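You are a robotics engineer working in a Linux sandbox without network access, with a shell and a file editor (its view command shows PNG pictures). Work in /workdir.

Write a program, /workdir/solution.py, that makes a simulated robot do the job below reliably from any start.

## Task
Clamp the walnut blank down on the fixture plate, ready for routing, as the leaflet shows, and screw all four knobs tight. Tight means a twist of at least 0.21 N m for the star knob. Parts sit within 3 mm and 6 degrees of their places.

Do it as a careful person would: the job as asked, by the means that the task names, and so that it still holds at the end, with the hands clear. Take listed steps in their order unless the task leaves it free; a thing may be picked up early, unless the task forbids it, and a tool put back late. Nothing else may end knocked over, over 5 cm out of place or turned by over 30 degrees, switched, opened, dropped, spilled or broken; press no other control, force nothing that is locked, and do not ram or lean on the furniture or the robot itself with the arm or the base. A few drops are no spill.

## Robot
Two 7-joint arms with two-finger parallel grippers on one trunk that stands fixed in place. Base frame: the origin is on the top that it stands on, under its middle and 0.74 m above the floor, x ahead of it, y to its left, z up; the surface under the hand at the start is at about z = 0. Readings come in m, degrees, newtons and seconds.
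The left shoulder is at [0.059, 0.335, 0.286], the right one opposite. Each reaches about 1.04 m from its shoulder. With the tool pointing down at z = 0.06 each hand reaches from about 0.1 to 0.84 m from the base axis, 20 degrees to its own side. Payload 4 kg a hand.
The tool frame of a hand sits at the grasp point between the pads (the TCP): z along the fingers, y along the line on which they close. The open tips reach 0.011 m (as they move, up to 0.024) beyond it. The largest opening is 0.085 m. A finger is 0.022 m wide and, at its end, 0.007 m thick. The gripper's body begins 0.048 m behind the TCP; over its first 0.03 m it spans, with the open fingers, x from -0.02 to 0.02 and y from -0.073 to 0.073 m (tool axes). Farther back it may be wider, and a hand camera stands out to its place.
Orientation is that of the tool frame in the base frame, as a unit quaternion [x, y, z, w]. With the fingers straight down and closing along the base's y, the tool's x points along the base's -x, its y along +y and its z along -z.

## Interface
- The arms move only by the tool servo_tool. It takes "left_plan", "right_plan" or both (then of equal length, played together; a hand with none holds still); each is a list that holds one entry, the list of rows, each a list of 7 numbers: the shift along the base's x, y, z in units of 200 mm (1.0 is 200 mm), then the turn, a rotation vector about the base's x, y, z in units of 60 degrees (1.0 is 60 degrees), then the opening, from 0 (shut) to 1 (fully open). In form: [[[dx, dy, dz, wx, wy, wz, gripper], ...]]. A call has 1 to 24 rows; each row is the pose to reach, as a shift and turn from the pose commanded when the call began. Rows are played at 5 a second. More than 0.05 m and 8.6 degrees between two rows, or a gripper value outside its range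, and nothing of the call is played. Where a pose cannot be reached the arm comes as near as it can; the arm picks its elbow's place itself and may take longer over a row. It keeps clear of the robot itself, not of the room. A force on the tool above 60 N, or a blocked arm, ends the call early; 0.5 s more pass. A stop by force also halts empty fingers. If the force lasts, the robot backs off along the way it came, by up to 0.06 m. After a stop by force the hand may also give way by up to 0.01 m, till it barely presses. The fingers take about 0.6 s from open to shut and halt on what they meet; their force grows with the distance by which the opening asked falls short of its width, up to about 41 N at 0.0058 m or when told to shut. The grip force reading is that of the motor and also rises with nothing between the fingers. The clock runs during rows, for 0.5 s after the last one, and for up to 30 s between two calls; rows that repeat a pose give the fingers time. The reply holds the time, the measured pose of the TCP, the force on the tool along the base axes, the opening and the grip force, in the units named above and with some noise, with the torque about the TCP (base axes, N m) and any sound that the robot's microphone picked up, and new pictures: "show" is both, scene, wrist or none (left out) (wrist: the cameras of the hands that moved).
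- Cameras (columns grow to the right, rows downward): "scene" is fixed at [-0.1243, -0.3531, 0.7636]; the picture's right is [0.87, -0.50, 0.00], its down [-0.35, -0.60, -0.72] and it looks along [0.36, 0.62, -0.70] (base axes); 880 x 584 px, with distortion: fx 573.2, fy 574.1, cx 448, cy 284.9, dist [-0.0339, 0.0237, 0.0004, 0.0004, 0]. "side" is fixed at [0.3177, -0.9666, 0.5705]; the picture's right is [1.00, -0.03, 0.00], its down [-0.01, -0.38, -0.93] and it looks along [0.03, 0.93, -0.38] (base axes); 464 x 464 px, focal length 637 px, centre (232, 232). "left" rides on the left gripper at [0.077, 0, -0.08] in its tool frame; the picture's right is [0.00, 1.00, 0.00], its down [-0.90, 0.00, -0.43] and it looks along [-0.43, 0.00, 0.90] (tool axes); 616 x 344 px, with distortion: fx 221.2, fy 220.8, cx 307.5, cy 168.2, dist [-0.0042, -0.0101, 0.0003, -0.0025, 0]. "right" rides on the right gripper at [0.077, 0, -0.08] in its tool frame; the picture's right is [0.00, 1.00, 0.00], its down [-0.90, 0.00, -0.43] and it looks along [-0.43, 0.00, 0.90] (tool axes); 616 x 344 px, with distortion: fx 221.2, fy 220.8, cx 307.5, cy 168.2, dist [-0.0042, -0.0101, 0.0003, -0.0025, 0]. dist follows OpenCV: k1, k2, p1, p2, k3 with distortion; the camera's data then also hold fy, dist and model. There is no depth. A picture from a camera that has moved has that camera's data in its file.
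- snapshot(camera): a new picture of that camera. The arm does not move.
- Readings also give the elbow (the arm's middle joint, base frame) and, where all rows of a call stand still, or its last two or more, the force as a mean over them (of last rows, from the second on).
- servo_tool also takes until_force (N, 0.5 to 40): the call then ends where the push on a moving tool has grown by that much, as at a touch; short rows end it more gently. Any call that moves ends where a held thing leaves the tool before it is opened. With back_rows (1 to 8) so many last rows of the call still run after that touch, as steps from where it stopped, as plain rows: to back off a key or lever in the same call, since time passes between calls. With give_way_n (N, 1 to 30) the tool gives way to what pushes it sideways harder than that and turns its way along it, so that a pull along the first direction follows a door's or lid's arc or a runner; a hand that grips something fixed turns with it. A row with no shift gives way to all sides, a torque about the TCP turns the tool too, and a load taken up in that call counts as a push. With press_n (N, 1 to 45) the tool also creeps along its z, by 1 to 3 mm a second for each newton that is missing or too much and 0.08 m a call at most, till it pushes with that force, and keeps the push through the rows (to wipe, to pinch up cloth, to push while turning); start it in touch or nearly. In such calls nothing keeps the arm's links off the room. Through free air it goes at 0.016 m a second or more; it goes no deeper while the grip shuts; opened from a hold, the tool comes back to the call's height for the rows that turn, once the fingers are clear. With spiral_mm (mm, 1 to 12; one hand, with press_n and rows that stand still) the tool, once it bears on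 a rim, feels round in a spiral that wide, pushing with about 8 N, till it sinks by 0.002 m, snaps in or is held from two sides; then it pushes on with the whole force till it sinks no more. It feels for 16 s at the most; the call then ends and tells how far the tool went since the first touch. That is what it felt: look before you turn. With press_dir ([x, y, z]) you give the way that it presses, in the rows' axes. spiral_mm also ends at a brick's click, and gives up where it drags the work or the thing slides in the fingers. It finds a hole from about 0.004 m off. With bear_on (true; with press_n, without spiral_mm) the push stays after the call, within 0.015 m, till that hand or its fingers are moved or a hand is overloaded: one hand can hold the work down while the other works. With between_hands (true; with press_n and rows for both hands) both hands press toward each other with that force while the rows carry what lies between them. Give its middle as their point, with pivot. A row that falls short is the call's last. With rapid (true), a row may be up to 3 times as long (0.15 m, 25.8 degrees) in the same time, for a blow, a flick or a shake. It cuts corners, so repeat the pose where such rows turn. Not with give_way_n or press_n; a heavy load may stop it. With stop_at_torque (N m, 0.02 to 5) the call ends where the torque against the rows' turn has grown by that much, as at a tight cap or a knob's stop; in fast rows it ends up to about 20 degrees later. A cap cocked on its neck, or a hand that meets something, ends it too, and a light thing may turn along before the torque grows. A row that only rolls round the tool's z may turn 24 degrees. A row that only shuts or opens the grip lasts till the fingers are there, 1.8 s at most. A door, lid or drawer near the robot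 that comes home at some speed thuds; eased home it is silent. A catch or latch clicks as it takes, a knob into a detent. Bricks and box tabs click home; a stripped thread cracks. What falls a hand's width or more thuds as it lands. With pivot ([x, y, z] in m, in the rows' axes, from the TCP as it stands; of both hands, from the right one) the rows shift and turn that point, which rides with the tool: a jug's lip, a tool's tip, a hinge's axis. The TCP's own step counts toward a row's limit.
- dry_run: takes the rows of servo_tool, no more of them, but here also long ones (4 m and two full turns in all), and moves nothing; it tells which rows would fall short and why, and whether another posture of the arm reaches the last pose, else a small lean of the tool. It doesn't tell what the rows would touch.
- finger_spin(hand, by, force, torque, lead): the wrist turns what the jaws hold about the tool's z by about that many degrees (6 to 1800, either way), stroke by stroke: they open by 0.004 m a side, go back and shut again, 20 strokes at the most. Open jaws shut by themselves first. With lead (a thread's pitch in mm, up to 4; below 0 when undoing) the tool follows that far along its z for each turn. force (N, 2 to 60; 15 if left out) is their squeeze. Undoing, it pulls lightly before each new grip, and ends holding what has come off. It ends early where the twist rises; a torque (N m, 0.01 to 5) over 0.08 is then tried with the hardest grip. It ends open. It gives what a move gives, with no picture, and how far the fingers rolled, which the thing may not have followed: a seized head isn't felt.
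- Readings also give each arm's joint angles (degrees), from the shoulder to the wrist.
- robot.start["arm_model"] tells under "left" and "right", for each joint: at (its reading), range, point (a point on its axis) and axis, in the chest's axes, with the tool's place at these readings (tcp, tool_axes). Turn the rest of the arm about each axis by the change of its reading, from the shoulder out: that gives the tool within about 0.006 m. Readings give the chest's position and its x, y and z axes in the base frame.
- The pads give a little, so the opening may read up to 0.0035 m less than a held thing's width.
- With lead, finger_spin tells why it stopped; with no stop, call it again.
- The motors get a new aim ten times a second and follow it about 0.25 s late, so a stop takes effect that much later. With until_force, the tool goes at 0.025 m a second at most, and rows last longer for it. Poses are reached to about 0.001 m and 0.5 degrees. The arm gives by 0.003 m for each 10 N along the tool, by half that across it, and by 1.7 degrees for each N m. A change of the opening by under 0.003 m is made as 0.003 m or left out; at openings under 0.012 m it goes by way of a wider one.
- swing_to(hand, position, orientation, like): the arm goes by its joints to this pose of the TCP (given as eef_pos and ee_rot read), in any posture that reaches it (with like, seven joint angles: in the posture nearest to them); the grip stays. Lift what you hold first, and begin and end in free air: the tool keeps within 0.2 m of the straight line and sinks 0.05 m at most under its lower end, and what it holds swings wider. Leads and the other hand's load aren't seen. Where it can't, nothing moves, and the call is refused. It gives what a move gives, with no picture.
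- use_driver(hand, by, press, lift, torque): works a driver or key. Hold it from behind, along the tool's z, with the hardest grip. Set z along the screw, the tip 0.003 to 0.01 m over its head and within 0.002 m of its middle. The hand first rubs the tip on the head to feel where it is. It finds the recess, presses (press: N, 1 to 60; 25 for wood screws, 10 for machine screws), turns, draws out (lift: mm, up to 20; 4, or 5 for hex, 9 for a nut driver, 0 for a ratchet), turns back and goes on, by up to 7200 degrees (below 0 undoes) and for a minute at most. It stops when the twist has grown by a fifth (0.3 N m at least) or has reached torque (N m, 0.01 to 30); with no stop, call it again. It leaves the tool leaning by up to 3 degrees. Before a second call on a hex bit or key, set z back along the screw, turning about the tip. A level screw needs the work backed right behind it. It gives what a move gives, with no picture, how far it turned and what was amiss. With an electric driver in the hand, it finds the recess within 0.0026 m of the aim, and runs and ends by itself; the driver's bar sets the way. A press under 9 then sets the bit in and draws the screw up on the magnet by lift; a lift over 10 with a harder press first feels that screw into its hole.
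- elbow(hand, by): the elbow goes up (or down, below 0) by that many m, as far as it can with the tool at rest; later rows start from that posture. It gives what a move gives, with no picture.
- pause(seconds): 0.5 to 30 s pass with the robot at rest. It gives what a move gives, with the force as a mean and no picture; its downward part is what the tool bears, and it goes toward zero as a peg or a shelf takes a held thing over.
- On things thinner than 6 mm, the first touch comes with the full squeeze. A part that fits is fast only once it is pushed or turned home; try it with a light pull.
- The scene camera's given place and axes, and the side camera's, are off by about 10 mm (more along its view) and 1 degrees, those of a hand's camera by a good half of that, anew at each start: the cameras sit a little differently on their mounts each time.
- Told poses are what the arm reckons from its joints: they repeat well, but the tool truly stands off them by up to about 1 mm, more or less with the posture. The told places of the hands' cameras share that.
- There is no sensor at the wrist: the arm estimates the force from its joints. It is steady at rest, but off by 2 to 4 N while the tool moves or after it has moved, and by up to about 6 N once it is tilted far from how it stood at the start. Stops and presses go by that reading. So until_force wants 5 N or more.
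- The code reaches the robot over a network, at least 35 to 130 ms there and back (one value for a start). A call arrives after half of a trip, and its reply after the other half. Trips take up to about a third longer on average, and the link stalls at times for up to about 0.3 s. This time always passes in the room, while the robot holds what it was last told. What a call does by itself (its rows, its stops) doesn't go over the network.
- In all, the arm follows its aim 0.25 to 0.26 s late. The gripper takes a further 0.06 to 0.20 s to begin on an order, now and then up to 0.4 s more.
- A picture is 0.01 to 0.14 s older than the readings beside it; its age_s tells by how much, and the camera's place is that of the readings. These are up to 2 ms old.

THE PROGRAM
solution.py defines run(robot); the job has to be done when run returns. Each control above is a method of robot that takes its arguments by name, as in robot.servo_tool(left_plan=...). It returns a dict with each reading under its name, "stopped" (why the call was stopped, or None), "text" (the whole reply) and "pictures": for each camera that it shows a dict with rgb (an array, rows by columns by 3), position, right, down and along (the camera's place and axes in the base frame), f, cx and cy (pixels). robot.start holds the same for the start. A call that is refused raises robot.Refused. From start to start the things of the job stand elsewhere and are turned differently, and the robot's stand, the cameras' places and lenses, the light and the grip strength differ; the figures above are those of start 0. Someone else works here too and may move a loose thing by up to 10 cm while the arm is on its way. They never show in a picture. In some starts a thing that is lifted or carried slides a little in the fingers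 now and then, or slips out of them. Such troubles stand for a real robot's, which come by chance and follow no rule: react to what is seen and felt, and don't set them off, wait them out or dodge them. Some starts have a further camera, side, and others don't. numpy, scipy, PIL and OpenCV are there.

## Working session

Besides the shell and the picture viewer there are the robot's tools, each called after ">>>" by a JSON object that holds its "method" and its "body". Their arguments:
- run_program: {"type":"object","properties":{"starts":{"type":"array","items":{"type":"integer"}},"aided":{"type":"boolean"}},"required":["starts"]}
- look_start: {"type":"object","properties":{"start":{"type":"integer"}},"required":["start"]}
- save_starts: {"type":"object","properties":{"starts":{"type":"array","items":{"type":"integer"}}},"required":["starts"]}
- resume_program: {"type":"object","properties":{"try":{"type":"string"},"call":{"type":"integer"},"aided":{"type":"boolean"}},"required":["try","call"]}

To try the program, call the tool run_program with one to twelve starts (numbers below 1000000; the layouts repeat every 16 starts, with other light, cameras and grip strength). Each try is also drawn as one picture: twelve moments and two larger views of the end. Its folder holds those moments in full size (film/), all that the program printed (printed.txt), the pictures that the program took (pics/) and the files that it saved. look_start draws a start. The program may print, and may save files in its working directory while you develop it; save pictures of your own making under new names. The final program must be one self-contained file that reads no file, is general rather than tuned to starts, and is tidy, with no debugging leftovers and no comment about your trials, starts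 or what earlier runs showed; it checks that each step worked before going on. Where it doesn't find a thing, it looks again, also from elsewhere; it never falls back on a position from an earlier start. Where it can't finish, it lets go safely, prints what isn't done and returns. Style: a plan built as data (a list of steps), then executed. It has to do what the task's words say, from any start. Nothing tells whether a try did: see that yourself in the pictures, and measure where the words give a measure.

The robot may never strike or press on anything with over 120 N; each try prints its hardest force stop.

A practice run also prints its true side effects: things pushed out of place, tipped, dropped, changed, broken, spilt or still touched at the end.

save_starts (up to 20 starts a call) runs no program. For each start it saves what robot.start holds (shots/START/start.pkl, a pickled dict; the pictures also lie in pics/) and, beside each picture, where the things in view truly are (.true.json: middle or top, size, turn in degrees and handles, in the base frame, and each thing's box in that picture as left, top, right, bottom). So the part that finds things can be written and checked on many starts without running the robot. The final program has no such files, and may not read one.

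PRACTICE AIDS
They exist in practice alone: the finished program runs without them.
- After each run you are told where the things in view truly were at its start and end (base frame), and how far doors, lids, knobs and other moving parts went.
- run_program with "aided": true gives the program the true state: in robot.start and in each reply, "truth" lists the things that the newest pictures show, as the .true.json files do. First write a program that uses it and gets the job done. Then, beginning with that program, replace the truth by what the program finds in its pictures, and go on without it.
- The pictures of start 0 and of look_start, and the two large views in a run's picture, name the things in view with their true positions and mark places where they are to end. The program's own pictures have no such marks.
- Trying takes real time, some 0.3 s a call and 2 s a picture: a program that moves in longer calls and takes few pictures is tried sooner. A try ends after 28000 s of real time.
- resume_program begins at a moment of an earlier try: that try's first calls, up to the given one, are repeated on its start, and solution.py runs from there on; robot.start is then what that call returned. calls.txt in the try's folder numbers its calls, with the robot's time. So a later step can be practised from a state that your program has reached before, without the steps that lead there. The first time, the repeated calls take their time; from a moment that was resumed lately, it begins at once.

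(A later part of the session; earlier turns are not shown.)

```bash
cd /workdir && cat src/e_*.py src/f_*.py src/g_*.py
```

```text
# ---------------------------------------------------------------- the surroundings

def wood_map(view):
    """How much each pixel looks like the bare bench, from 0 to 1. Glare counts as bench."""
    red, blue, light = tints(view)
    yellow = cv2.morphologyEx(blue, cv2.MORPH_BLACKHAT, np.ones((9, 9)))
    wood = ramp(blue - red, 0.42, 0.28) * ramp(np.abs(red + blue), 0.32, 0.22) * ramp(light, -1.3, -0.9)
    glare = ramp(view.image[..., 0], 235, 250) * ramp(view.image[..., 1] - view.image[..., 2], 15, 30)
    return np.maximum(wood, glare) * ramp(yellow, 0.35, 0.2)


def find_walls(views, plate, blockers=()):
    """The x of the wall behind the bench and the y of the one to its left: there the wood gives way to grey."""
    grid = Grid(5 * MM)
    greys = [np.clip(tints(view)[1] - tints(view)[0], -0.3, 0.6) for view in views]
    grey, seen = mosaic(views, greys, grid, 0.0, blockers)
    offsets = grid.points(0)[..., :2] - plate[:2, 3]
    useful = (seen > 0) & (grid.points(0)[..., 0] > 0) & (offsets[..., 1] > -0.45)
    walls = []
    for axis in (0, 1):
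        shade, known, offset = (np.moveaxis(a, axis, 0) for a in (grey, useful, offsets[..., axis]))
        both = known[4:] & known[:-4]
        rise = np.sum(np.clip(shade[4:] - shade[:-4], -0.3, 0.3) * both, 1) / (both.sum(1) + 20)
        rise = np.convolve(rise * (offset[2:-2, 0] > 0.15), np.ones(3) / 3, "same")
        last = np.flatnonzero(known.sum(1) > 20).max(initial=0)
        walls.append(plate[axis, 3] + offset[np.argmax(rise) + 2 if rise.max() > 0.08 else last, 0])
    return np.array(walls)


def find_leaflet(views, plate):
    """The pose of the leaflet that stands by the plate, found by its footprint, or None."""
    grid = Grid(5 * MM)
    bare, seen = mosaic(views, [wood_map(view) for view in views], grid, 0.0)
    signed = ((1 - 2 * bare) * (seen > 0)).astype(np.float32)
    pattern, matches = Grid(5 * MM, (-0.2675, -0.2675), (0.2675, 0.2675)).points(0), []
    near = np.linalg.norm(grid.points(0) - plate[:3, 3], axis=2) < 0.3
    for yaw in np.arange(-30, 31, 2) * DEG:
        x, y = (pattern @ turn(UP * yaw) / MM).transpose(2, 0, 1)[:2]
        y, foot = np.abs(y), (0 < x) & (x < 25)
        sheet, front = foot & (y < 211), (-25 < x) & (x < 0) & (y < 211)
        rim, beside = sheet & (y > 181), foot & (211 < y) & (y < 241)
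        kernel = sheet / sheet.sum() - front / front.sum() + 0.5 * (rim / rim.sum() - beside / beside.sum())
        match = cv2.filter2D(signed, -1, kernel.astype(np.float32) / 3) * near
        cell = np.unravel_index(np.argmax(match), match.shape)
        matches.append((match[cell], flat_pose(*grid.place(cell), yaw=yaw)))
    match, start = max(matches, key=lambda item: item[0])
    if match < 0.35:
        return None
    return fit(SHAPES["leaflet"], start, views, spread(8, 8, 1, 0.2, 0.2, 1.5), start, reaches=(5, 3, 2)).pose


class Clutter:
    """Whatever else stands on the bench: the space that hides the wood in two views and shows it in none."""

    LEVELS = np.arange(0.008, 0.2, 0.012)

    def __init__(self):
        self.grid = Grid(6 * MM)
        self.votes = np.zeros((len(self.LEVELS),) + self.grid.shape + (2,), np.float32)

    def add(self, view, known, walls):
        pixels = np.moveaxis(np.indices(view.rgb.shape[:2])[::-1], 0, -1)
        ground = view.on_level(pixels, 0.0).reshape(pixels.shape[:2] + (3,))
        on_bench = (ground[..., 0] > -0.03) & np.all(ground[..., :2] < walls - 0.015, 2)
        wood, telling = wood_map(view), ~view.covered(view.robot, 5)
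        clear = cv2.erode(((wood > 0.6) & telling).astype(np.uint8), np.ones((3, 3)))
        blocked = (wood < 0.4) & telling & on_bench & ~view.covered(known, 4)
        verdict = np.dstack([clear, cv2.dilate(blocked.astype(np.uint8), np.ones((3, 3)))]).astype(np.float32)
        for votes, height in zip(self.votes, self.LEVELS):
            pixels, inside = view.project(self.grid.points(height))
            votes += sample(verdict, pixels, cv2.INTER_NEAREST) * inside[..., None]

    def heights(self, grid):
        filled = (self.votes[..., 0] == 0) & (self.votes[..., 1] >= 2)
        tops = np.where(filled, self.LEVELS[:, None, None] + 0.01, -1.0).max(0).astype(np.float32)
        tops = np.maximum(np.minimum(tops, 0.03), cv2.morphologyEx(tops, cv2.MORPH_OPEN, np.ones((3, 3))))
        return tops[self.grid.cells(grid.points(0))]


class Space:
    """Height maps of what a hand must keep clear of, widened by several margins."""

    GRID = Grid(2 * MM)
    MARGINS = (0, 2, 6, 12, 20)                 # millimetres round the known solids
    CLUTTER_MARGINS = (4, 16)
    PENALTIES = (np.inf, 8, 3, 1.5, 0.7, 25, 3)  # for coming within each of these margins
    SILL_HEIGHT, SILL_DEPTH = 0.26, 0.055

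    def __init__(self, solids, clutter, walls):
        self.walls = walls
        tops = np.full(self.GRID.shape, -1.0, np.float32)
        for solid in solids:
            (x0, x1), (y0, y1) = self.GRID.cells(np.array([solid.corners.min(0) - 0.002, solid.corners.max(0) + 0.002]))
            cells = np.moveaxis(np.mgrid[x0:x1 + 1, y0:y1 + 1], 0, -1)
            starts = np.concatenate([self.GRID.place(cells), np.zeros(cells.shape[:2] + (1,))], -1)
            enter, leave = solid.crossing(starts, UP, 0.5 * MM)
            tops[x0:x1 + 1, y0:y1 + 1] = np.maximum(tops[x0:x1 + 1, y0:y1 + 1], np.where(enter < leave, leave, -1.0))
        layers = [(tops, margin) for margin in self.MARGINS] + [(clutter, margin) for margin in self.CLUTTER_MARGINS]
        self.tops = np.dstack([cv2.dilate(top, cv2.getStructuringElement(cv2.MORPH_ELLIPSE, (margin + 1,) * 2))
                               for top, margin in layers])

    def to_walls(self, points):
        back = self.walls[0] - self.SILL_DEPTH * (points[..., 2] > self.SILL_HEIGHT)
        return np.minimum(back - points[..., 0], self.walls[1] - points[..., 1])

    def overlaps(self, tools, points, lift=0.0):
        """For each tool pose that carries the points: their depth in each map, least height and distance to a wall."""
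        depths, lows, walls = [], [], []
        for some in np.array_split(tools, 1 + len(tools) // 200):
            world = (points @ some[:, :3, :3].transpose(0, 2, 1) + some[:, None, :3, 3]).astype(np.float32)
            depths.append((self.tops[self.GRID.cells(world)] - world[..., 2:]).max(1))
            lows.append(world[..., 2].min(1))
            walls.append(self.to_walls(world + UP * lift).min(1))
        return np.concatenate(depths), np.concatenate(lows), np.concatenate(walls)

    def cost(self, tools, points):
        depths, lows, walls = self.overlaps(np.reshape(tools, (-1, 4, 4)), points, lift=0.13)
        cost = np.where(depths > -0.3 * MM, self.PENALTIES, 0).sum(1) + 6 * ramp(walls, 0.025, 0.0)
        return np.where((lows > 1.2 * MM) & (walls > 0.004), cost, np.inf)


# ---------------------------------------------------------------- the arms

class Arms:
    """Readings, pictures and moves of the two arms."""

    def __init__(self, robot):
        self.robot, self.reading = robot, robot.start
        chest = np.array(robot.start["chest position"])
        self.chains = {hand: Chain(robot.start["arm_model"][hand], chest) for hand in HANDS}
        self.mounts = {hand: np.zeros(6) for hand in HANDS}
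        self.opening = dict.fromkeys(HANDS, OPEN)

    def tool(self, hand):
        return pose(self.reading[f"{hand}_eef_pos"], Rotation.from_quat(self.reading[f"{hand}_ee_rot"]).as_matrix())

    def joints(self, hand):
        return np.radians(self.reading[f"{hand}_joint angles"])

    def gap(self, hand):
        return float(np.clip(self.reading[f"{hand}_finger_gap"], 0, OPEN))

    def call(self, control, **arguments):
        try:
            self.reading = getattr(self.robot, control)(**arguments)
        except self.robot.Refused as refusal:
            raise Trouble(f"{control} was refused: {refusal}") from None
        trace(self, control, arguments)  # DEV
        return self.reading["stopped"]

    def view(self, hand):
        """The hand's picture in the latest reply."""
        solids = []
        for side in HANDS:
            links = self.chains[side].links(self.joints(side))[0]
            solids += [rod(links[k], links[k + 1], ARM_RADIUS) for k in range(3 if side == hand else 4)]
            if side != hand:
                solids += [solid.at(self.tool(side)) for solid in finger_solids(OPEN) + [PALM] + HOUSINGS[:4]]
        picture = self.reading["pictures"].get(hand) or self.robot.snapshot(camera=hand)["pictures"][hand]
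        return View(picture, hand, self.tool(hand), self.gap(hand), self.mounts, solids)

    def rows(self, hand, tools, base):
        rows = [[*(tool[:3, 3] - base[:3, 3]) / 0.2, *turn_vector(tool[:3, :3] @ base[:3, :3].T) / (60 * DEG),
                 self.opening[hand] / OPEN] for tool in tools]
        return {f"{hand}_plan": [np.array(rows).tolist()]}

    def can_reach(self, hand, tool):
        return "fall short" not in self.robot.dry_run(**self.rows(hand, [tool], self.tool(hand)))["text"]

    def settle(self, hand, tool):
        """Work off what is left between the tool's reading and the pose."""
        for _ in range(3):
            if np.linalg.norm((self.tool(hand) - tool)[:2, 3]) > 0.35 * MM:
                self.play(hand, [tool] * 2)
                note("    settle", (self.tool(hand) - tool)[:3, 3] * 1000)  # DEV

    def play(self, hand, tools, look=False, **options):
        """Play one row for each tool pose. Returns why the arm stopped early, or None."""
        tools, base = list(tools), self.tool(hand)
        while tools:
            some, tools = tools[:22], tools[22:]
            stopped = self.call("servo_tool", show="wrist" if look and not tools else "none",
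                                **self.rows(hand, some, base), **options)
            if stopped and "held thing left" in stopped:
                raise Slipped("the part slipped out of the fingers")
            if stopped:
                return stopped
            base = some[-1]
        return None

    def move(self, hand, path, stride=0.04, rest=0, **options):
        """Follow the path in rows of at most stride, and stand still for rest rows at its end."""
        tools = spaced([self.tool(hand)] + list(path), stride, 7.8 * DEG)
        return self.play(hand, tools + tools[-1:] * rest, **options)

    def look(self, hand, path=(), stride=0.04):
        """Follow the path through free air and take a picture at its end."""
        if self.move(hand, list(path) or [self.tool(hand)], stride, rest=1, look=True):
            raise Trouble(f"the {hand} arm was stopped: {self.reading['stopped']}")
        return self.view(hand)

    def set_opening(self, hand, opening, look=False):
        self.opening[hand] = min(opening, OPEN)
        self.play(hand, [self.tool(hand)] * 2, look)

    def raise_elbow(self, hand):
        """Bring back an elbow that has drifted from its upright place."""
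        chain = self.chains[hand]
        upright = chain.links(chain.solve(self.tool(hand))[0])[0, 2]
        if np.linalg.norm(upright - self.reading[f"{hand}_elbow"]) > 0.06:
            self.call("elbow", hand=hand, by=0.2)
            note("   elbow", np.linalg.norm(upright - self.reading[f"{hand}_elbow"]), self.reading["t"])  # DEV

    def swing(self, hand, tool):
        """Go to the pose by the joints, into the posture with the elbow upright."""
        joints = self.chains[hand].solve(tool)[0][0]
        if self.call("swing_to", hand=hand, position=tool[:3, 3].tolist(), like=np.degrees(joints).tolist(),
                     orientation=Rotation.from_matrix(tool[:3, :3]).as_quat().tolist()):
            raise Trouble(f"the {hand} arm was stopped: {self.reading['stopped']}")


def spaced(path, stride, swivel):
    """Poses along the path, after its first, at even steps of at most stride and swivel."""
    steps = [(b[:3, 3] - a[:3, 3], turn_vector(b[:3, :3] @ a[:3, :3].T)) for a, b in zip(path, path[1:])]
    marks = np.cumsum([0] + [max(np.linalg.norm(shift) / stride, np.linalg.norm(spin) / swivel, 1e-9)
                             for shift, spin in steps])
    poses = []
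    for mark in np.linspace(0, marks[-1], int(marks[-1]) + 2)[1:]:
        k = min(np.searchsorted(marks, mark), len(steps)) - 1
        share = (mark - marks[k]) / (marks[k + 1] - marks[k])
        poses.append(pose(path[k][:3, 3] + share * steps[k][0], turn(share * steps[k][1]) @ path[k][:3, :3]))
    return poses


# ---------------------------------------------------------------- grasps, rests and places

def surface_points(solid, spacing, grow):
    """Points on the faces of a body of the hand that can meet something, moved outward by grow."""
    hull, points = ConvexHull(solid.corners), []
    for triangle, plane in zip(solid.corners[hull.simplices], hull.equations):
        if plane[2] > -0.5:
            count = int(np.linalg.norm(triangle - np.roll(triangle, 1, 0), axis=1).max() / spacing) + 1
            weights = [(i, j, count - i - j) for i in range(count + 1) for j in range(count + 1 - i)]
            points.append(np.array(weights) / count @ triangle + grow * plane[:3])
    points = np.vstack(points)
    points = points[np.unique((points / spacing).round(), axis=0, return_index=True)[1]]
    return np.vstack([points, solid.corners + grow * unit(solid.corners - solid.middle)])


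@functools.lru_cache(maxsize=None)
def hand_points(*gaps):
    """Points on the hand in the tool's frame, with the fingers at each of the gaps (whole millimetres)."""
    points = [surface_points(solid, 16 * MM, 4 * MM) for solid in [PALM] + HOUSINGS]
    for gap in gaps:
        for k, solid in enumerate(finger_solids(gap * MM)):
            points.append(surface_points(solid, 5.5 * MM, 0) if k % 4 == 0 else surface_points(solid, 11 * MM, 2 * MM))
    return np.vstack(points)


X, Y = np.eye(3)[:2]


def turns(count):
    return [flat_pose(0, 0, 0, 2 * np.pi * k / count) for k in range(count)]


def overturned(frames, height):
    return frames + [frame @ pose((0, 0, height * MM), turn(X * np.pi)) for frame in frames]


# The turns after which a part looks the same.
SYMMETRIES = {"pin": overturned(turns(16), 50), "blank": overturned(turns(2), BLANK_HEIGHT), "block": turns(2),
              "strap": turns(1), "knob": turns(6)}


def resting(kind, tipped):
    """The part's pose when it rests on a level top with its middle over the origin, tipped by a turn in degrees."""
    rotation = turn(np.array(tipped) * DEG)
    middle = rotation @ SHAPES[kind].middle
    return pose((-middle[0], -middle[1], -(SHAPES[kind].corners @ rotation[2]).min()), rotation)


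RESTS = {kind: [resting(kind, tipped) for tipped in [(0, 0, 0)] + others] for kind, others in {
    "pin": [(0, 90, 0)], "blank": [], "block": [(90, 0, 0), (0, 90, 0), (180, 0, 0)],
    "strap": [(180, 0, 0), (90, 0, 0), (-90, 0, 0)], "knob": [(180, 0, 0), (90, 0, 0)]}.items()}


@dataclass(eq=False)
class Grasp:
    tool: np.ndarray    # the tool's pose in the part's frame
    width: float
    cost: float
    square: bool        # the fingers come straight down the middle of the upright part


# For each kind, in millimetres: closing direction, width, two corners of the gripped face, how far the
# tips go past the point that the pads centre on, and such points with their costs.
PINCHES = {
    "pin": [(Y, 12, (-1, 0, 0), (1, 0, 50), 10, {(0, 0, 40): 0})],
    "blank": [(Y, 56, (-70, 0, 0), (70, 0, 19), 5.5, {(x, 0, 9.5): abs(x) / 10 for x in (0, 20, -20, 45, -45)})],
    "block": [(X, 40, (0, -10, 2), (0, 10, 33), 6, {(0, y, 20): abs(y) / 2 for y in (0, 7, -7)}),
              (Y, 20, (-20, 0, 0), (20, 0, 26), 5, {(x, 0, 17): 1 + abs(x) / 4 for x in (0, 10, -10)})],
    "strap": [(side * Y, 24, (-44, 0, 0), (22, 0, 12), 3.5, {(-2, 0, 6): 0, (10, 0, 6): 2, (-16, 0, 6): 1, (-30, 0, 6): 3})
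              for side in (1, -1)]
             + [(side * X, 75, (-6.5, -12, 0), (-6.5, 12, 4), 2.4, {(-6.5, y, 4): 6 + abs(y) / 4 for y in (0, 5, -5, 9, -9)})
                for side in (1, -1)],
    "knob": [(Y, 30, (-9, 0, 13), (9, 0, 25), 8, {(x, 0, 19): abs(x) / 2 for x in (0, 6, -6)})],
}


@functools.lru_cache(maxsize=None)
def grasps_of(kind):
    """Grasps from all round each closing line, costed by how little of the face the pads cover."""
    grasps = []
    for closing, width, low, high, deepest, centres in PINCHES[kind]:
        face = np.array(list(itertools.product(*(np.linspace(a, b, int(2 * (b - a)) + 1) for a, b in zip(low, high)))))
        whole = None
        for (centre, cost), angle in itertools.product(centres.items(), range(0, 360, 15)):
            along = turn(closing * angle * DEG) @ -UP
            axes = np.c_[np.cross(closing, along), closing, along]
            x, _, z = ((face - centre) @ axes).T
            depths = set()
            for rest in RESTS[kind] + [RESTS[kind][0] @ symmetry for symmetry in SYMMETRIES[kind][-1:]]:
                sideways, askew, down = -rest[2, :3] @ axes
                if down > 0.6 and abs(askew) < 0.1:
                    limit = (carry(rest, np.array(centre) * MM)[2] / MM - 11 * abs(sideways) - 1.6) / down
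                    depths |= {round(min(limit, deepest) - less, 1) for less in (0, 3, 6)}
            for depth in sorted(depths, reverse=True):
                covered = np.sum((np.abs(x) <= 11) & (z <= depth) & (z > depth - 30))
                whole = whole or covered
                if covered > 0.2 * whole and z.min() > depth - 62:
                    origin = np.array(centre) * MM + along * (depth * MM - tip_reach(width * MM))
                    shallow = 9 * max(1 - covered / whole, 0) ** 2 + 0.2 * (deepest - depth)
                    grasps.append(Grasp(pose(origin, axes), width * MM, cost + shallow, angle == 0 and cost == 0))
    return grasps


@dataclass(eq=False)
class Slot:
    kind: str
    pose: np.ndarray    # in the plate's frame
    entry: float        # how far above its seat the part first meets something
    thing: object = None


def slots():
    def at(kind, x, y, z, degrees, entry):
        return Slot(kind, flat_pose(x * MM, y * MM, z * MM, degrees * DEG), entry * MM)

    clamp_level = PLATE_TOP + BLANK_HEIGHT
    knob_level = clamp_level + STRAP_HEIGHT
    return ([at("pin", 0, j * PIN_Y, PLATE_TOP - PIN_DEPTH, 0, PIN_DEPTH) for j in (1, -1)]
            + [at("blank", 0, 0, PLATE_TOP, 90, 50 - PIN_DEPTH)]
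            + [at("block", i * POCKET_X, j * STUD_Y, PLATE_TOP - POCKET_DEPTH, 90, POCKET_DEPTH) for i, j in CORNERS]
            + [at("strap", i * STUD_X, j * STUD_Y, clamp_level, 90 + 90 * i, STUD_TOP - clamp_level) for i, j in CORNERS]
            + [at("knob", i * STUD_X, j * STUD_Y, knob_level, 0, STUD_TOP - knob_level) for i, j in CORNERS])
```

```bash
cd /workdir && cat src/h_*.py src/i_*.py src/z_dev.py
```

```text
# ---------------------------------------------------------------- planning

HOVER = 0.065


def arm_spheres(chain, joints):
    """Centres and radii of spheres that cover an arm and its hand, for rows of joint angles."""
    links, shares = chain.links(joints), np.linspace(0, 1, 7)[1:, None]
    centres = [links[:, None, k] + shares * (links[:, None, k + 1] - links[:, None, k]) for k in range(4)]
    return np.concatenate(centres, 1), np.r_[np.full(23, ARM_RADIUS), 0.115]


@dataclass
class Hold:
    """One way for a hand to hold a part where it rests or is to rest."""
    hand: str
    grasp: Grasp
    symmetry: np.ndarray
    opening: float

    def tool(self, part):
        return part @ self.symmetry @ self.grasp.tool


@dataclass
class Move:
    thing: Thing
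    take: Hold
    leave: Hold
    goal: object        # a Slot, or a pose on the bench
    cost: float


class Planner:
    """Chooses grasps, vantage points and paths that the arms can reach without touching anything."""

    def __init__(self, arms, bench):
        self.arms, self.bench = arms, bench
        self.parks, self.failed = {}, []

    def other_arm(self, hand):
        other = HANDS[hand == "left"]
        chain = self.arms.chains[other]
        joints = chain.solve(self.parks[other])[0] if other in self.parks else self.arms.joints(other)
        centres, radii = arm_spheres(chain, joints)
        return centres[0], radii

    def posture_cost(self, hand, tools, space):
        """Joint angles for the tool poses, and a cost that grows near joint limits, walls and the other arm."""
        chain = self.arms.chains[hand]
        joints, room = chain.solve(tools)
        centres, radii = arm_spheres(chain, joints)
        others, other_radii = self.other_arm(hand)
        apart = np.linalg.norm(centres[:, :, None] - others, axis=3) - other_radii - radii[:, None]
        apart = np.minimum(apart[:, :-1].min((1, 2)), apart[:, -1, 12:].min(1))
        to_walls = (space.to_walls(centres[:, :18]) - ARM_RADIUS).min(1)
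        cost = 4 * ramp(room, 20 * DEG, 0) + 5 * ramp(apart, 0.05, 0.0) + 0.3 * np.abs(joints[:, 6])
        return joints, np.where((room > 2 * DEG) & (apart > 0) & (to_walls > 0.005), cost, np.inf)

    def hold_costs(self, hand, kind, poses, space, symmetries, grasps):
        """For each pose of the part and each grasp: the least cost, and a function that gives that Hold."""
        tools = np.array(poses)[:, None, None] @ np.array(symmetries) @ np.array([g.tool for g in grasps])[:, None]
        costs, openings = np.full(tools.shape[:3], np.inf), np.zeros(tools.shape[:3])
        lean = np.arccos(np.clip(-tools[..., 2, 2], -1, 1))
        widths = np.broadcast_to(np.array([g.width for g in grasps])[:, None], costs.shape)
        lowest = tools[..., 2, 3] + tip_reach(widths) * tools[..., 2, 2] - 0.011 * np.abs(tools[..., 2, 0])
        askew = np.abs(tools[..., 2, 1])
        for width in np.unique(widths):
            chosen = np.flatnonzero((widths == width) & (lean < 52 * DEG) & (lowest > 1.2 * MM) & (askew < 0.5))
            if not len(chosen):
                continue
            some = tools.reshape(-1, 4, 4)[chosen]
            above = some + pose(UP * HOVER) - np.eye(4)
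            cost = np.maximum(*(self.posture_cost(hand, t, space)[1] for t in (some, above))) + 5 * lean.flat[chosen]
            for side, tool in self.failed:
                near = np.linalg.norm(some[:, :3, 3] - tool[:3, 3], axis=1) < 0.015
                cost += 8 * (side == hand) * near * (np.sum(some[:, :3, :3] * tool[:3, :3], (1, 2)) > 2.9)
            chosen, some, cost = (a[np.isfinite(cost)] for a in (chosen, some, cost))
            for play, extra in ((5, 0), (2.5, 2)) if len(chosen) else ():
                opening = min(width + 2 * play * MM, OPEN)
                total = cost + extra + space.cost(some, hand_points(round(width / MM), round(opening / MM)))
                better = total < costs.flat[chosen]
                costs.flat[chosen[better]], openings.flat[chosen[better]] = total[better], opening

        def hold(p, g):
            s = np.argmin(costs[p, g])
            return Hold(hand, grasps[g], symmetries[s], openings[p, g, s])

        return costs.min(2) + [g.cost / 2 for g in grasps], hold

    def next_move(self, kind, active):
        """The best next move for a part of that kind: to a free slot, or else to a better place on the bench."""
        bench, grasps = self.bench, grasps_of(kind)
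        free = [slot for slot in bench.slots if slot.kind == kind and slot.thing is None]
        space, seats, takes, moves = bench.space(), {}, {}, []
        for hand in HANDS:
            poses = [bench.plates[hand] @ slot.pose for slot in free]
            costs, hold = self.hold_costs(hand, kind, poses, space, turns(24) if kind == "knob" else SYMMETRIES[kind], grasps)
            seats[hand] = np.where([g.square or kind != "knob" for g in grasps], costs, np.inf), hold
        for thing in bench.loose(kind):
            around = bench.space(thing)
            for hand in HANDS:
                costs, hold = self.hold_costs(hand, kind, [thing.pose], around, SYMMETRIES[kind], grasps)
                takes[thing, hand] = costs + 2 * (hand != active), hold
                total = takes[thing, hand][0] + seats[hand][0]
                s, g = np.unravel_index(np.argmin(total), total.shape)
                moves.append(Move(thing, hold(0, g), seats[hand][1](s, g), free[s], total[s, g]))
        if min(move.cost for move in moves) > 42:
            moves += self.detours(kind, takes, seats, space)
        best = min(moves, key=lambda move: move.cost)
        if not np.isfinite(best.cost):
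            raise Trouble(f"no hand can bring a {kind} to its place")
        return best

    def detours(self, kind, takes, seats, space):
        """Moves that set a part down on a free spot, from where one or two more bring it to a slot."""
        spots = self.free_spots(space, SHAPES[kind].radius)
        poses = [flat_pose(*spot) @ yaw @ rest for spot in spots for rest in RESTS[kind]
                 for yaw in turns(8 if kind == "strap" else 12)[:8 if kind == "strap" else 6]]
        if not poses:
            return []
        stops = {hand: self.hold_costs(hand, kind, poses, space, SYMMETRIES[kind], grasps_of(kind)) for hand in HANDS}
        onward = np.min([(stops[hand][0] + seats[hand][0].min(0)).min(1) for hand in HANDS], 0)
        further = [(stops[hand][0] + (stops[hand][0] + onward[:, None]).min(0)).min(1) for hand in HANDS]
        onward, moves = np.minimum(onward, np.min(further, 0) + 12), []
        for (thing, hand), (costs, hold) in takes.items():
            total = costs + stops[hand][0] + onward[:, None] + 12
            p, g = np.unravel_index(np.argmin(total), total.shape)
            moves.append(Move(thing, hold(0, g), stops[hand][1](p, g), poses[p], total[p, g]))
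        return moves

    def free_spots(self, space, radius):
        """For each hand alone and for both, the roomiest spots of bench within easy reach."""
        grid = space.GRID
        points = grid.points(0)
        empty = (space.tops.max(2) < 0) & (points[..., 0] > 0.03) & (space.to_walls(points) > 0.08)
        room = cv2.distanceTransform(empty.astype(np.uint8), cv2.DIST_L2, 3) * grid.pitch
        ease = [ramp(np.abs(np.linalg.norm(points[..., :2] - self.arms.chains[hand].shoulder[:2], axis=2) - 0.46), 0.24, 0.12)
                for hand in HANDS]
        near = ramp(np.linalg.norm(points - self.bench.plate[:3, 3], axis=2), 1.5, 0.2)
        spots = []
        for reach in (np.minimum(*ease), *ease):
            value = np.minimum(room, radius + 0.04) * reach * near * (room > radius - 0.005)
            cell = np.unravel_index(np.argmax(value), value.shape)
            if value[cell] > 0 and all(np.linalg.norm(grid.place(cell) - spot) > 0.05 for spot in spots):
                spots.append(grid.place(cell))
        return spots

    def choose_parks(self):
        """For each hand the pose farthest out to its own side that is clear."""
        space, self.parks, parks = self.bench.space(), {}, {}
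        for hand, side in zip(HANDS, (1, -1)):
            foot = self.arms.chains[hand].shoulder[:2]
            tools = np.array([pose((*foot + 0.28 * np.array([np.cos(bearing), np.sin(bearing)]), 0.33),
                                   pointing_down(bearing + np.pi)) for bearing in side * np.arange(0, 71, 10) * DEG])
            clear = space.overlaps(tools, hand_points(85))[2] > 0.03
            parks[hand] = tools[np.flatnonzero(clear).max(initial=0)]
        self.parks = parks

    def vantage(self, hand, spot, distance, earlier=()):
        """A tool pose from which the hand's camera sees the spot, turned otherwise than the earlier ones, and its cost."""
        space, mount, tools, costs = self.bench.space(), self.bench.cameras[hand], [], []
        for yaw, tilt, aside in itertools.product(range(0, 360, 15), (0, 12, 25, 40, 55), (0, -0.4, 0.4)):
            axes = pointing_down(yaw * DEG, tilt * DEG)
            sight = axes @ mount[:3, :3] @ unit(np.array([aside, -0.12, 1]))
            tools.append(pose(spot - distance * sight - axes @ mount[:3, 3], axes))
            alike = sum(np.exp(4 * (np.sum(axes * tool[:3, :3]) - 3) / 2) for tool in earlier)
            costs.append(14 * (1 + sight[2]) + abs(aside) + 0.02 * tilt + 14 * alike)
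        tools = np.array(tools)
        joints, posture = self.posture_cost(hand, tools, space)
        costs = costs + posture + 0.8 * np.abs(joints - self.arms.joints(hand)).max(1)
        costs += 3 * space.cost(tools, np.vstack([hand_points(85), hand_points(85) + UP * 0.03]))
        return tools[np.argmin(costs)], costs.min()

    def route(self, hand, goal, without=None, load=()):
        """A path to the goal that goes up, over everything on the way, and down again."""
        arms, space = self.arms, self.bench.space(without)
        chain, start = arms.chains[hand], arms.tool(hand)
        gaps = {round(arms.gap(hand) / MM), round(max(arms.opening[hand], arms.gap(hand)) / MM)}
        points = np.vstack([hand_points(*sorted(gaps)), np.reshape(load, (-1, 3))])
        first, last = chain.solve([start, goal])[0]
        first[6] = arms.joints(hand)[6] + wrap(first[6] - arms.joints(hand)[6])
        ways = [[first, last]]
        for drawn_in in (np.radians([0, 10, 0, 105, 0, 65, 0]), np.radians([0, -3, 0, 118, 0, 65, 0])):
            ways.append([first] + [drawn_in + joints * [1, 0, 0, 0, 0, 0, 1] for joints in (first, last)] + [last])
        best = (np.inf, None)
        for way in ways:
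            joints = np.vstack([np.linspace(a, b, 2 + int(np.abs(b - a).max() / (1.5 * DEG))) for a, b in zip(way, way[1:])])
            tools = chain.forward(joints)[0]
            tools[:, 2, 3] = np.linspace(start[2, 3], goal[2, 3], len(tools))
            tools[0], tools[-1] = start, goal
            depths, lows, _ = space.overlaps(tools, points)
            along = np.r_[0, np.cumsum(np.linalg.norm(np.diff(tools[:, :2, 3], axis=0), axis=1))]
            close = np.abs(along - along[:, None]) < 0.04
            for layers, penalty in (([4, 6], 0), ([2, 5], 3), ([1], 10)):
                needed = tools[:, 2, 3] + np.maximum(np.maximum(depths[:, layers].max(1), -lows) + 0.022, 0)
                if needed.max() > 0.45:
                    continue
                needed = np.maximum(tools[:, 2, 3], np.where(close & (needed > tools[:, 2, 3]), needed, 0).max(1))
                path = tools.copy()
                path[:, 2, 3] = np.minimum(np.maximum.accumulate(needed), np.maximum.accumulate(needed[::-1])[::-1])
                walls = space.overlaps(path, points)[2]
                posture = self.posture_cost(hand, path[2:-2:2], space)[1] if len(path) > 4 else np.zeros(1)
                cost = (penalty + posture.max() + 8 * ramp(walls.min(), min(0.03, walls[0], walls[-1]) - MM, -MM)
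                        + 10 * path[:, 2, 3].max() + 0.02 * len(path))
                if walls.min() > min(0.003, walls[0] - MM) and cost < best[0]:
                    best = (cost, list(path) + [goal])
                if cost < np.inf:
                    break
        if best[1] is None:
            self.failed.append((hand, raised(goal, -HOVER)))
            raise Trouble(f"the {hand} arm has no clear way")
        return best[1]


# ---------------------------------------------------------------- what stands where

COUNTS = {"pin": 2, "blank": 1, "block": 4, "strap": 4, "knob": 4}
SURE = 0.5


class Bench:
    """What the pictures have shown of the bench."""

    def __init__(self):
        self.plate, self.plates, self.cameras = None, {}, {}
        self.leaflet = self.holder = self.walls = None
        self.things, self.slots, self.clutter = [], slots(), Clutter()

    def loose(self, kind=None):
        seated = [slot.thing for slot in self.slots]
        return [thing for thing in self.things if kind in (None, thing.kind) and thing not in seated]

    def missing(self, kind):
        return COUNTS[kind] - sum(thing.kind == kind for thing in self.things)

    def solids(self, without=None):
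        things = [Thing("plate", self.plate), self.leaflet, self.holder] + self.things
        return [solid for thing in things if thing not in (None, without) for solid in thing.solids()]

    def space(self, without=None):
        columns = [rod(np.array([x, y, 0]), np.array([x, y, 0.6]), ARM_RADIUS) for x, y in self.feet]
        return Space(self.solids(without) + TRUNK + columns, self.clutter.heights(Space.GRID), self.walls)

    def likely(self, points):
        """How likely a part is to lie at each point: on the bench near the plate, and not in the leaflet."""
        weight = ramp(np.linalg.norm(points - self.plate[:3, 3], axis=-1), 0.85, 0.55)
        weight = weight * np.all(points[..., :2] < self.walls, -1) * (points[..., 0] > -0.08)
        for solid in self.leaflet.solids() if self.leaflet else ():
            weight = weight * (solid.distance(points) > 0)
        return weight

    def map_room(self, views):
        leaflet = find_leaflet(views, self.plate)
        if leaflet is not None:
            self.leaflet = Thing("leaflet", leaflet)
        self.walls = find_walls(views, self.plate, self.leaflet.solids() if self.leaflet else ())

    def pin_poses(self, holder):
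        return [holder @ flat_pose(side * HOLDER_PINS * MM, 0, HOLDER_FLOOR * MM) for side in (1, -1)]

    def find(self, kind, views):
        """Add the parts of that kind which the views show and which are not known yet."""
        if kind == "pin" and self.holder is None:
            found = find_things("holder", views, self.likely, self.solids())
            if found and found[0].score > 0.4:
                self.holder = found[0]
                self.things += [Thing("pin", pin) for pin in self.pin_poses(self.holder.pose)]
        elif kind != "pin":
            for thing in find_things(kind, views, self.likely, self.solids(), 6 + self.missing(kind)):
                note("   seen", kind, thing.middle[:2] * 1000, yaw_of(thing.pose), round(thing.score, 2))  # DEV
                if self.missing(kind) and thing.score > SURE and not thing.overlaps(self.solids()):
                    self.things.append(thing)

    def refit(self, thing, view):
        """Fit a loose thing to a close view. Returns whether it is still about where it was."""
        blockers = self.solids(thing)
        if thing.kind == "pin" and thing.overlaps([rod(pin[:3, 3], raised(pin, 0.05)[:3, 3], 0.008)
                                                   for pin in self.pin_poses(self.holder.pose)]):
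            start = search(self.holder.shape, self.holder.pose, view, 0.005, np.arange(-4, 5, 2) * DEG)[1]
            held = judge("holder", start, [view], self.solids(self.holder))
            start = min(self.pin_poses(held.pose), key=lambda pin: flat_distance(pin, thing.pose))
            seen = fit(thing.shape, start, [view], spread(0.5, 0.5, 0.3, 0.2, 0.2, 0.01), None, blockers, (2, 1.5, 1.5))
            note("   holder", held.score, difference(self.holder.pose, held.pose)[:3] * 1000, "pin", seen.support, difference(start, seen.pose)[:3] * 1000)  # DEV
            self.holder.pose, thing.pose = held.pose, seen.pose
            return held.score > 0.35
        start = search(thing.shape, thing.pose, view, 0.007, np.arange(-9, 10, 3) * DEG, colour_map(view, thing.kind))[1]
        seen = judge(thing.kind, start, [view], blockers)
        note("   refit", thing.kind, round(seen.score, 2), (seen.middle - thing.middle) * 1000, yaw_of(seen.pose) - yaw_of(thing.pose))  # DEV
        if seen.score > 0.45:
            thing.pose = seen.pose
        return seen.score > 0.45


import pickle, time, traceback
np.set_printoptions(precision=2, suppress=True, linewidth=170)
_TRACE = []
def yaw_of(P): return round(float(np.degrees(np.arctan2(P[1, 0], P[0, 0]))), 1)
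def note(*a):
    with open("notes.txt", "a") as f: print("#%d" % len(_TRACE), *[round(float(x), 2) if isinstance(x, (float, np.floating)) else x for x in a], file=f)
def trace(arms, control, arguments):
    r = dict(arms.reading); r["pictures"] = {k: {a: b for a, b in p.items() if a != "rgb"} for k, p in r.get("pictures", {}).items()}
    r["control"], r["arguments"], r["cpu"] = control, arguments, time.process_time()
    _TRACE.append(r)
    if r["stopped"] or "sound" in r["text"].lower(): note("      call", control, r["stopped"], [l for l in r["text"].split("\n") if "sound" in l.lower()])
def checkpoint(job, number):
    b = job.bench
    state = dict(call=len(_TRACE), number=number, mounts={h: m.copy() for h, m in job.arms.mounts.items()}, plate=b.plate, plates=dict(b.plates), walls=b.walls,
                 leaflet=b.leaflet and b.leaflet.pose, holder=b.holder and b.holder.pose, things=[(t.kind, t.pose) for t in b.things],
                 slots=[b.things.index(s.thing) if s.thing else None for s in b.slots], parks=job.planner.parks, active=job.active, opening=dict(job.arms.opening),
                 clutter=np.packbits((b.clutter.votes[..., 0] == 0) & (b.clutter.votes[..., 1] >= 2)))
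    _STATES.append(state)
_STATES = []
_RESUME = None
def _restore(robot):
    import base64, zlib
    start, st = pickle.loads(zlib.decompress(base64.b64decode(_RESUME)))
    for k in ("arm_model", "chest position"): robot.start.setdefault(k, start[k])
    robot.start.setdefault("pictures", {})
    job = Job(robot); b = job.bench
    for h in HANDS: job.arms.mounts[h] = st["mounts"][h]
    b.plate, b.plates, b.walls = st["plate"], st["plates"], st["walls"]
    b.leaflet = None if st["leaflet"] is None else Thing("leaflet", st["leaflet"]); b.holder = None if st["holder"] is None else Thing("holder", st["holder"])
    b.things = [Thing(k, p) for k, p in st["things"]]
    for sl, i in zip(b.slots, st["slots"]): sl.thing = None if i is None else b.things[i]
    v = b.clutter.votes; v[..., 1] = 2 * np.unpackbits(st["clutter"])[:v[..., 0].size].reshape(v.shape[:-1])
    job.planner.parks, job.active, job.arms.opening = st["parks"], st["active"], st["opening"]
    return job, st["number"]
_run = run
def run(robot):
    t = time.time()
    global Job, PLAN
    try:
        if _RESUME:
            job, number = _restore(robot); PLAN = [(w, a if k >= number else lambda *x: None, x) for k, (w, a, x) in enumerate(PLAN)]
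            Job = type("Job", (Job,), {"__new__": lambda cls, robot: job})
        _run(robot)
    except Exception: note(traceback.format_exc()); print(traceback.format_exc()[-600:])
    finally:
        start = dict(robot.start); start["pictures"] = {k: {a: b for a, b in p.items() if a != "rgb"} for k, p in start["pictures"].items()}
        pickle.dump((start, _TRACE, _STATES), open("trace.pkl", "wb")); print("real %.0f cpu %.0f sim %.0f" % (time.time() - t, time.process_time(), _TRACE[-1]["t"] if _TRACE else 0))
```

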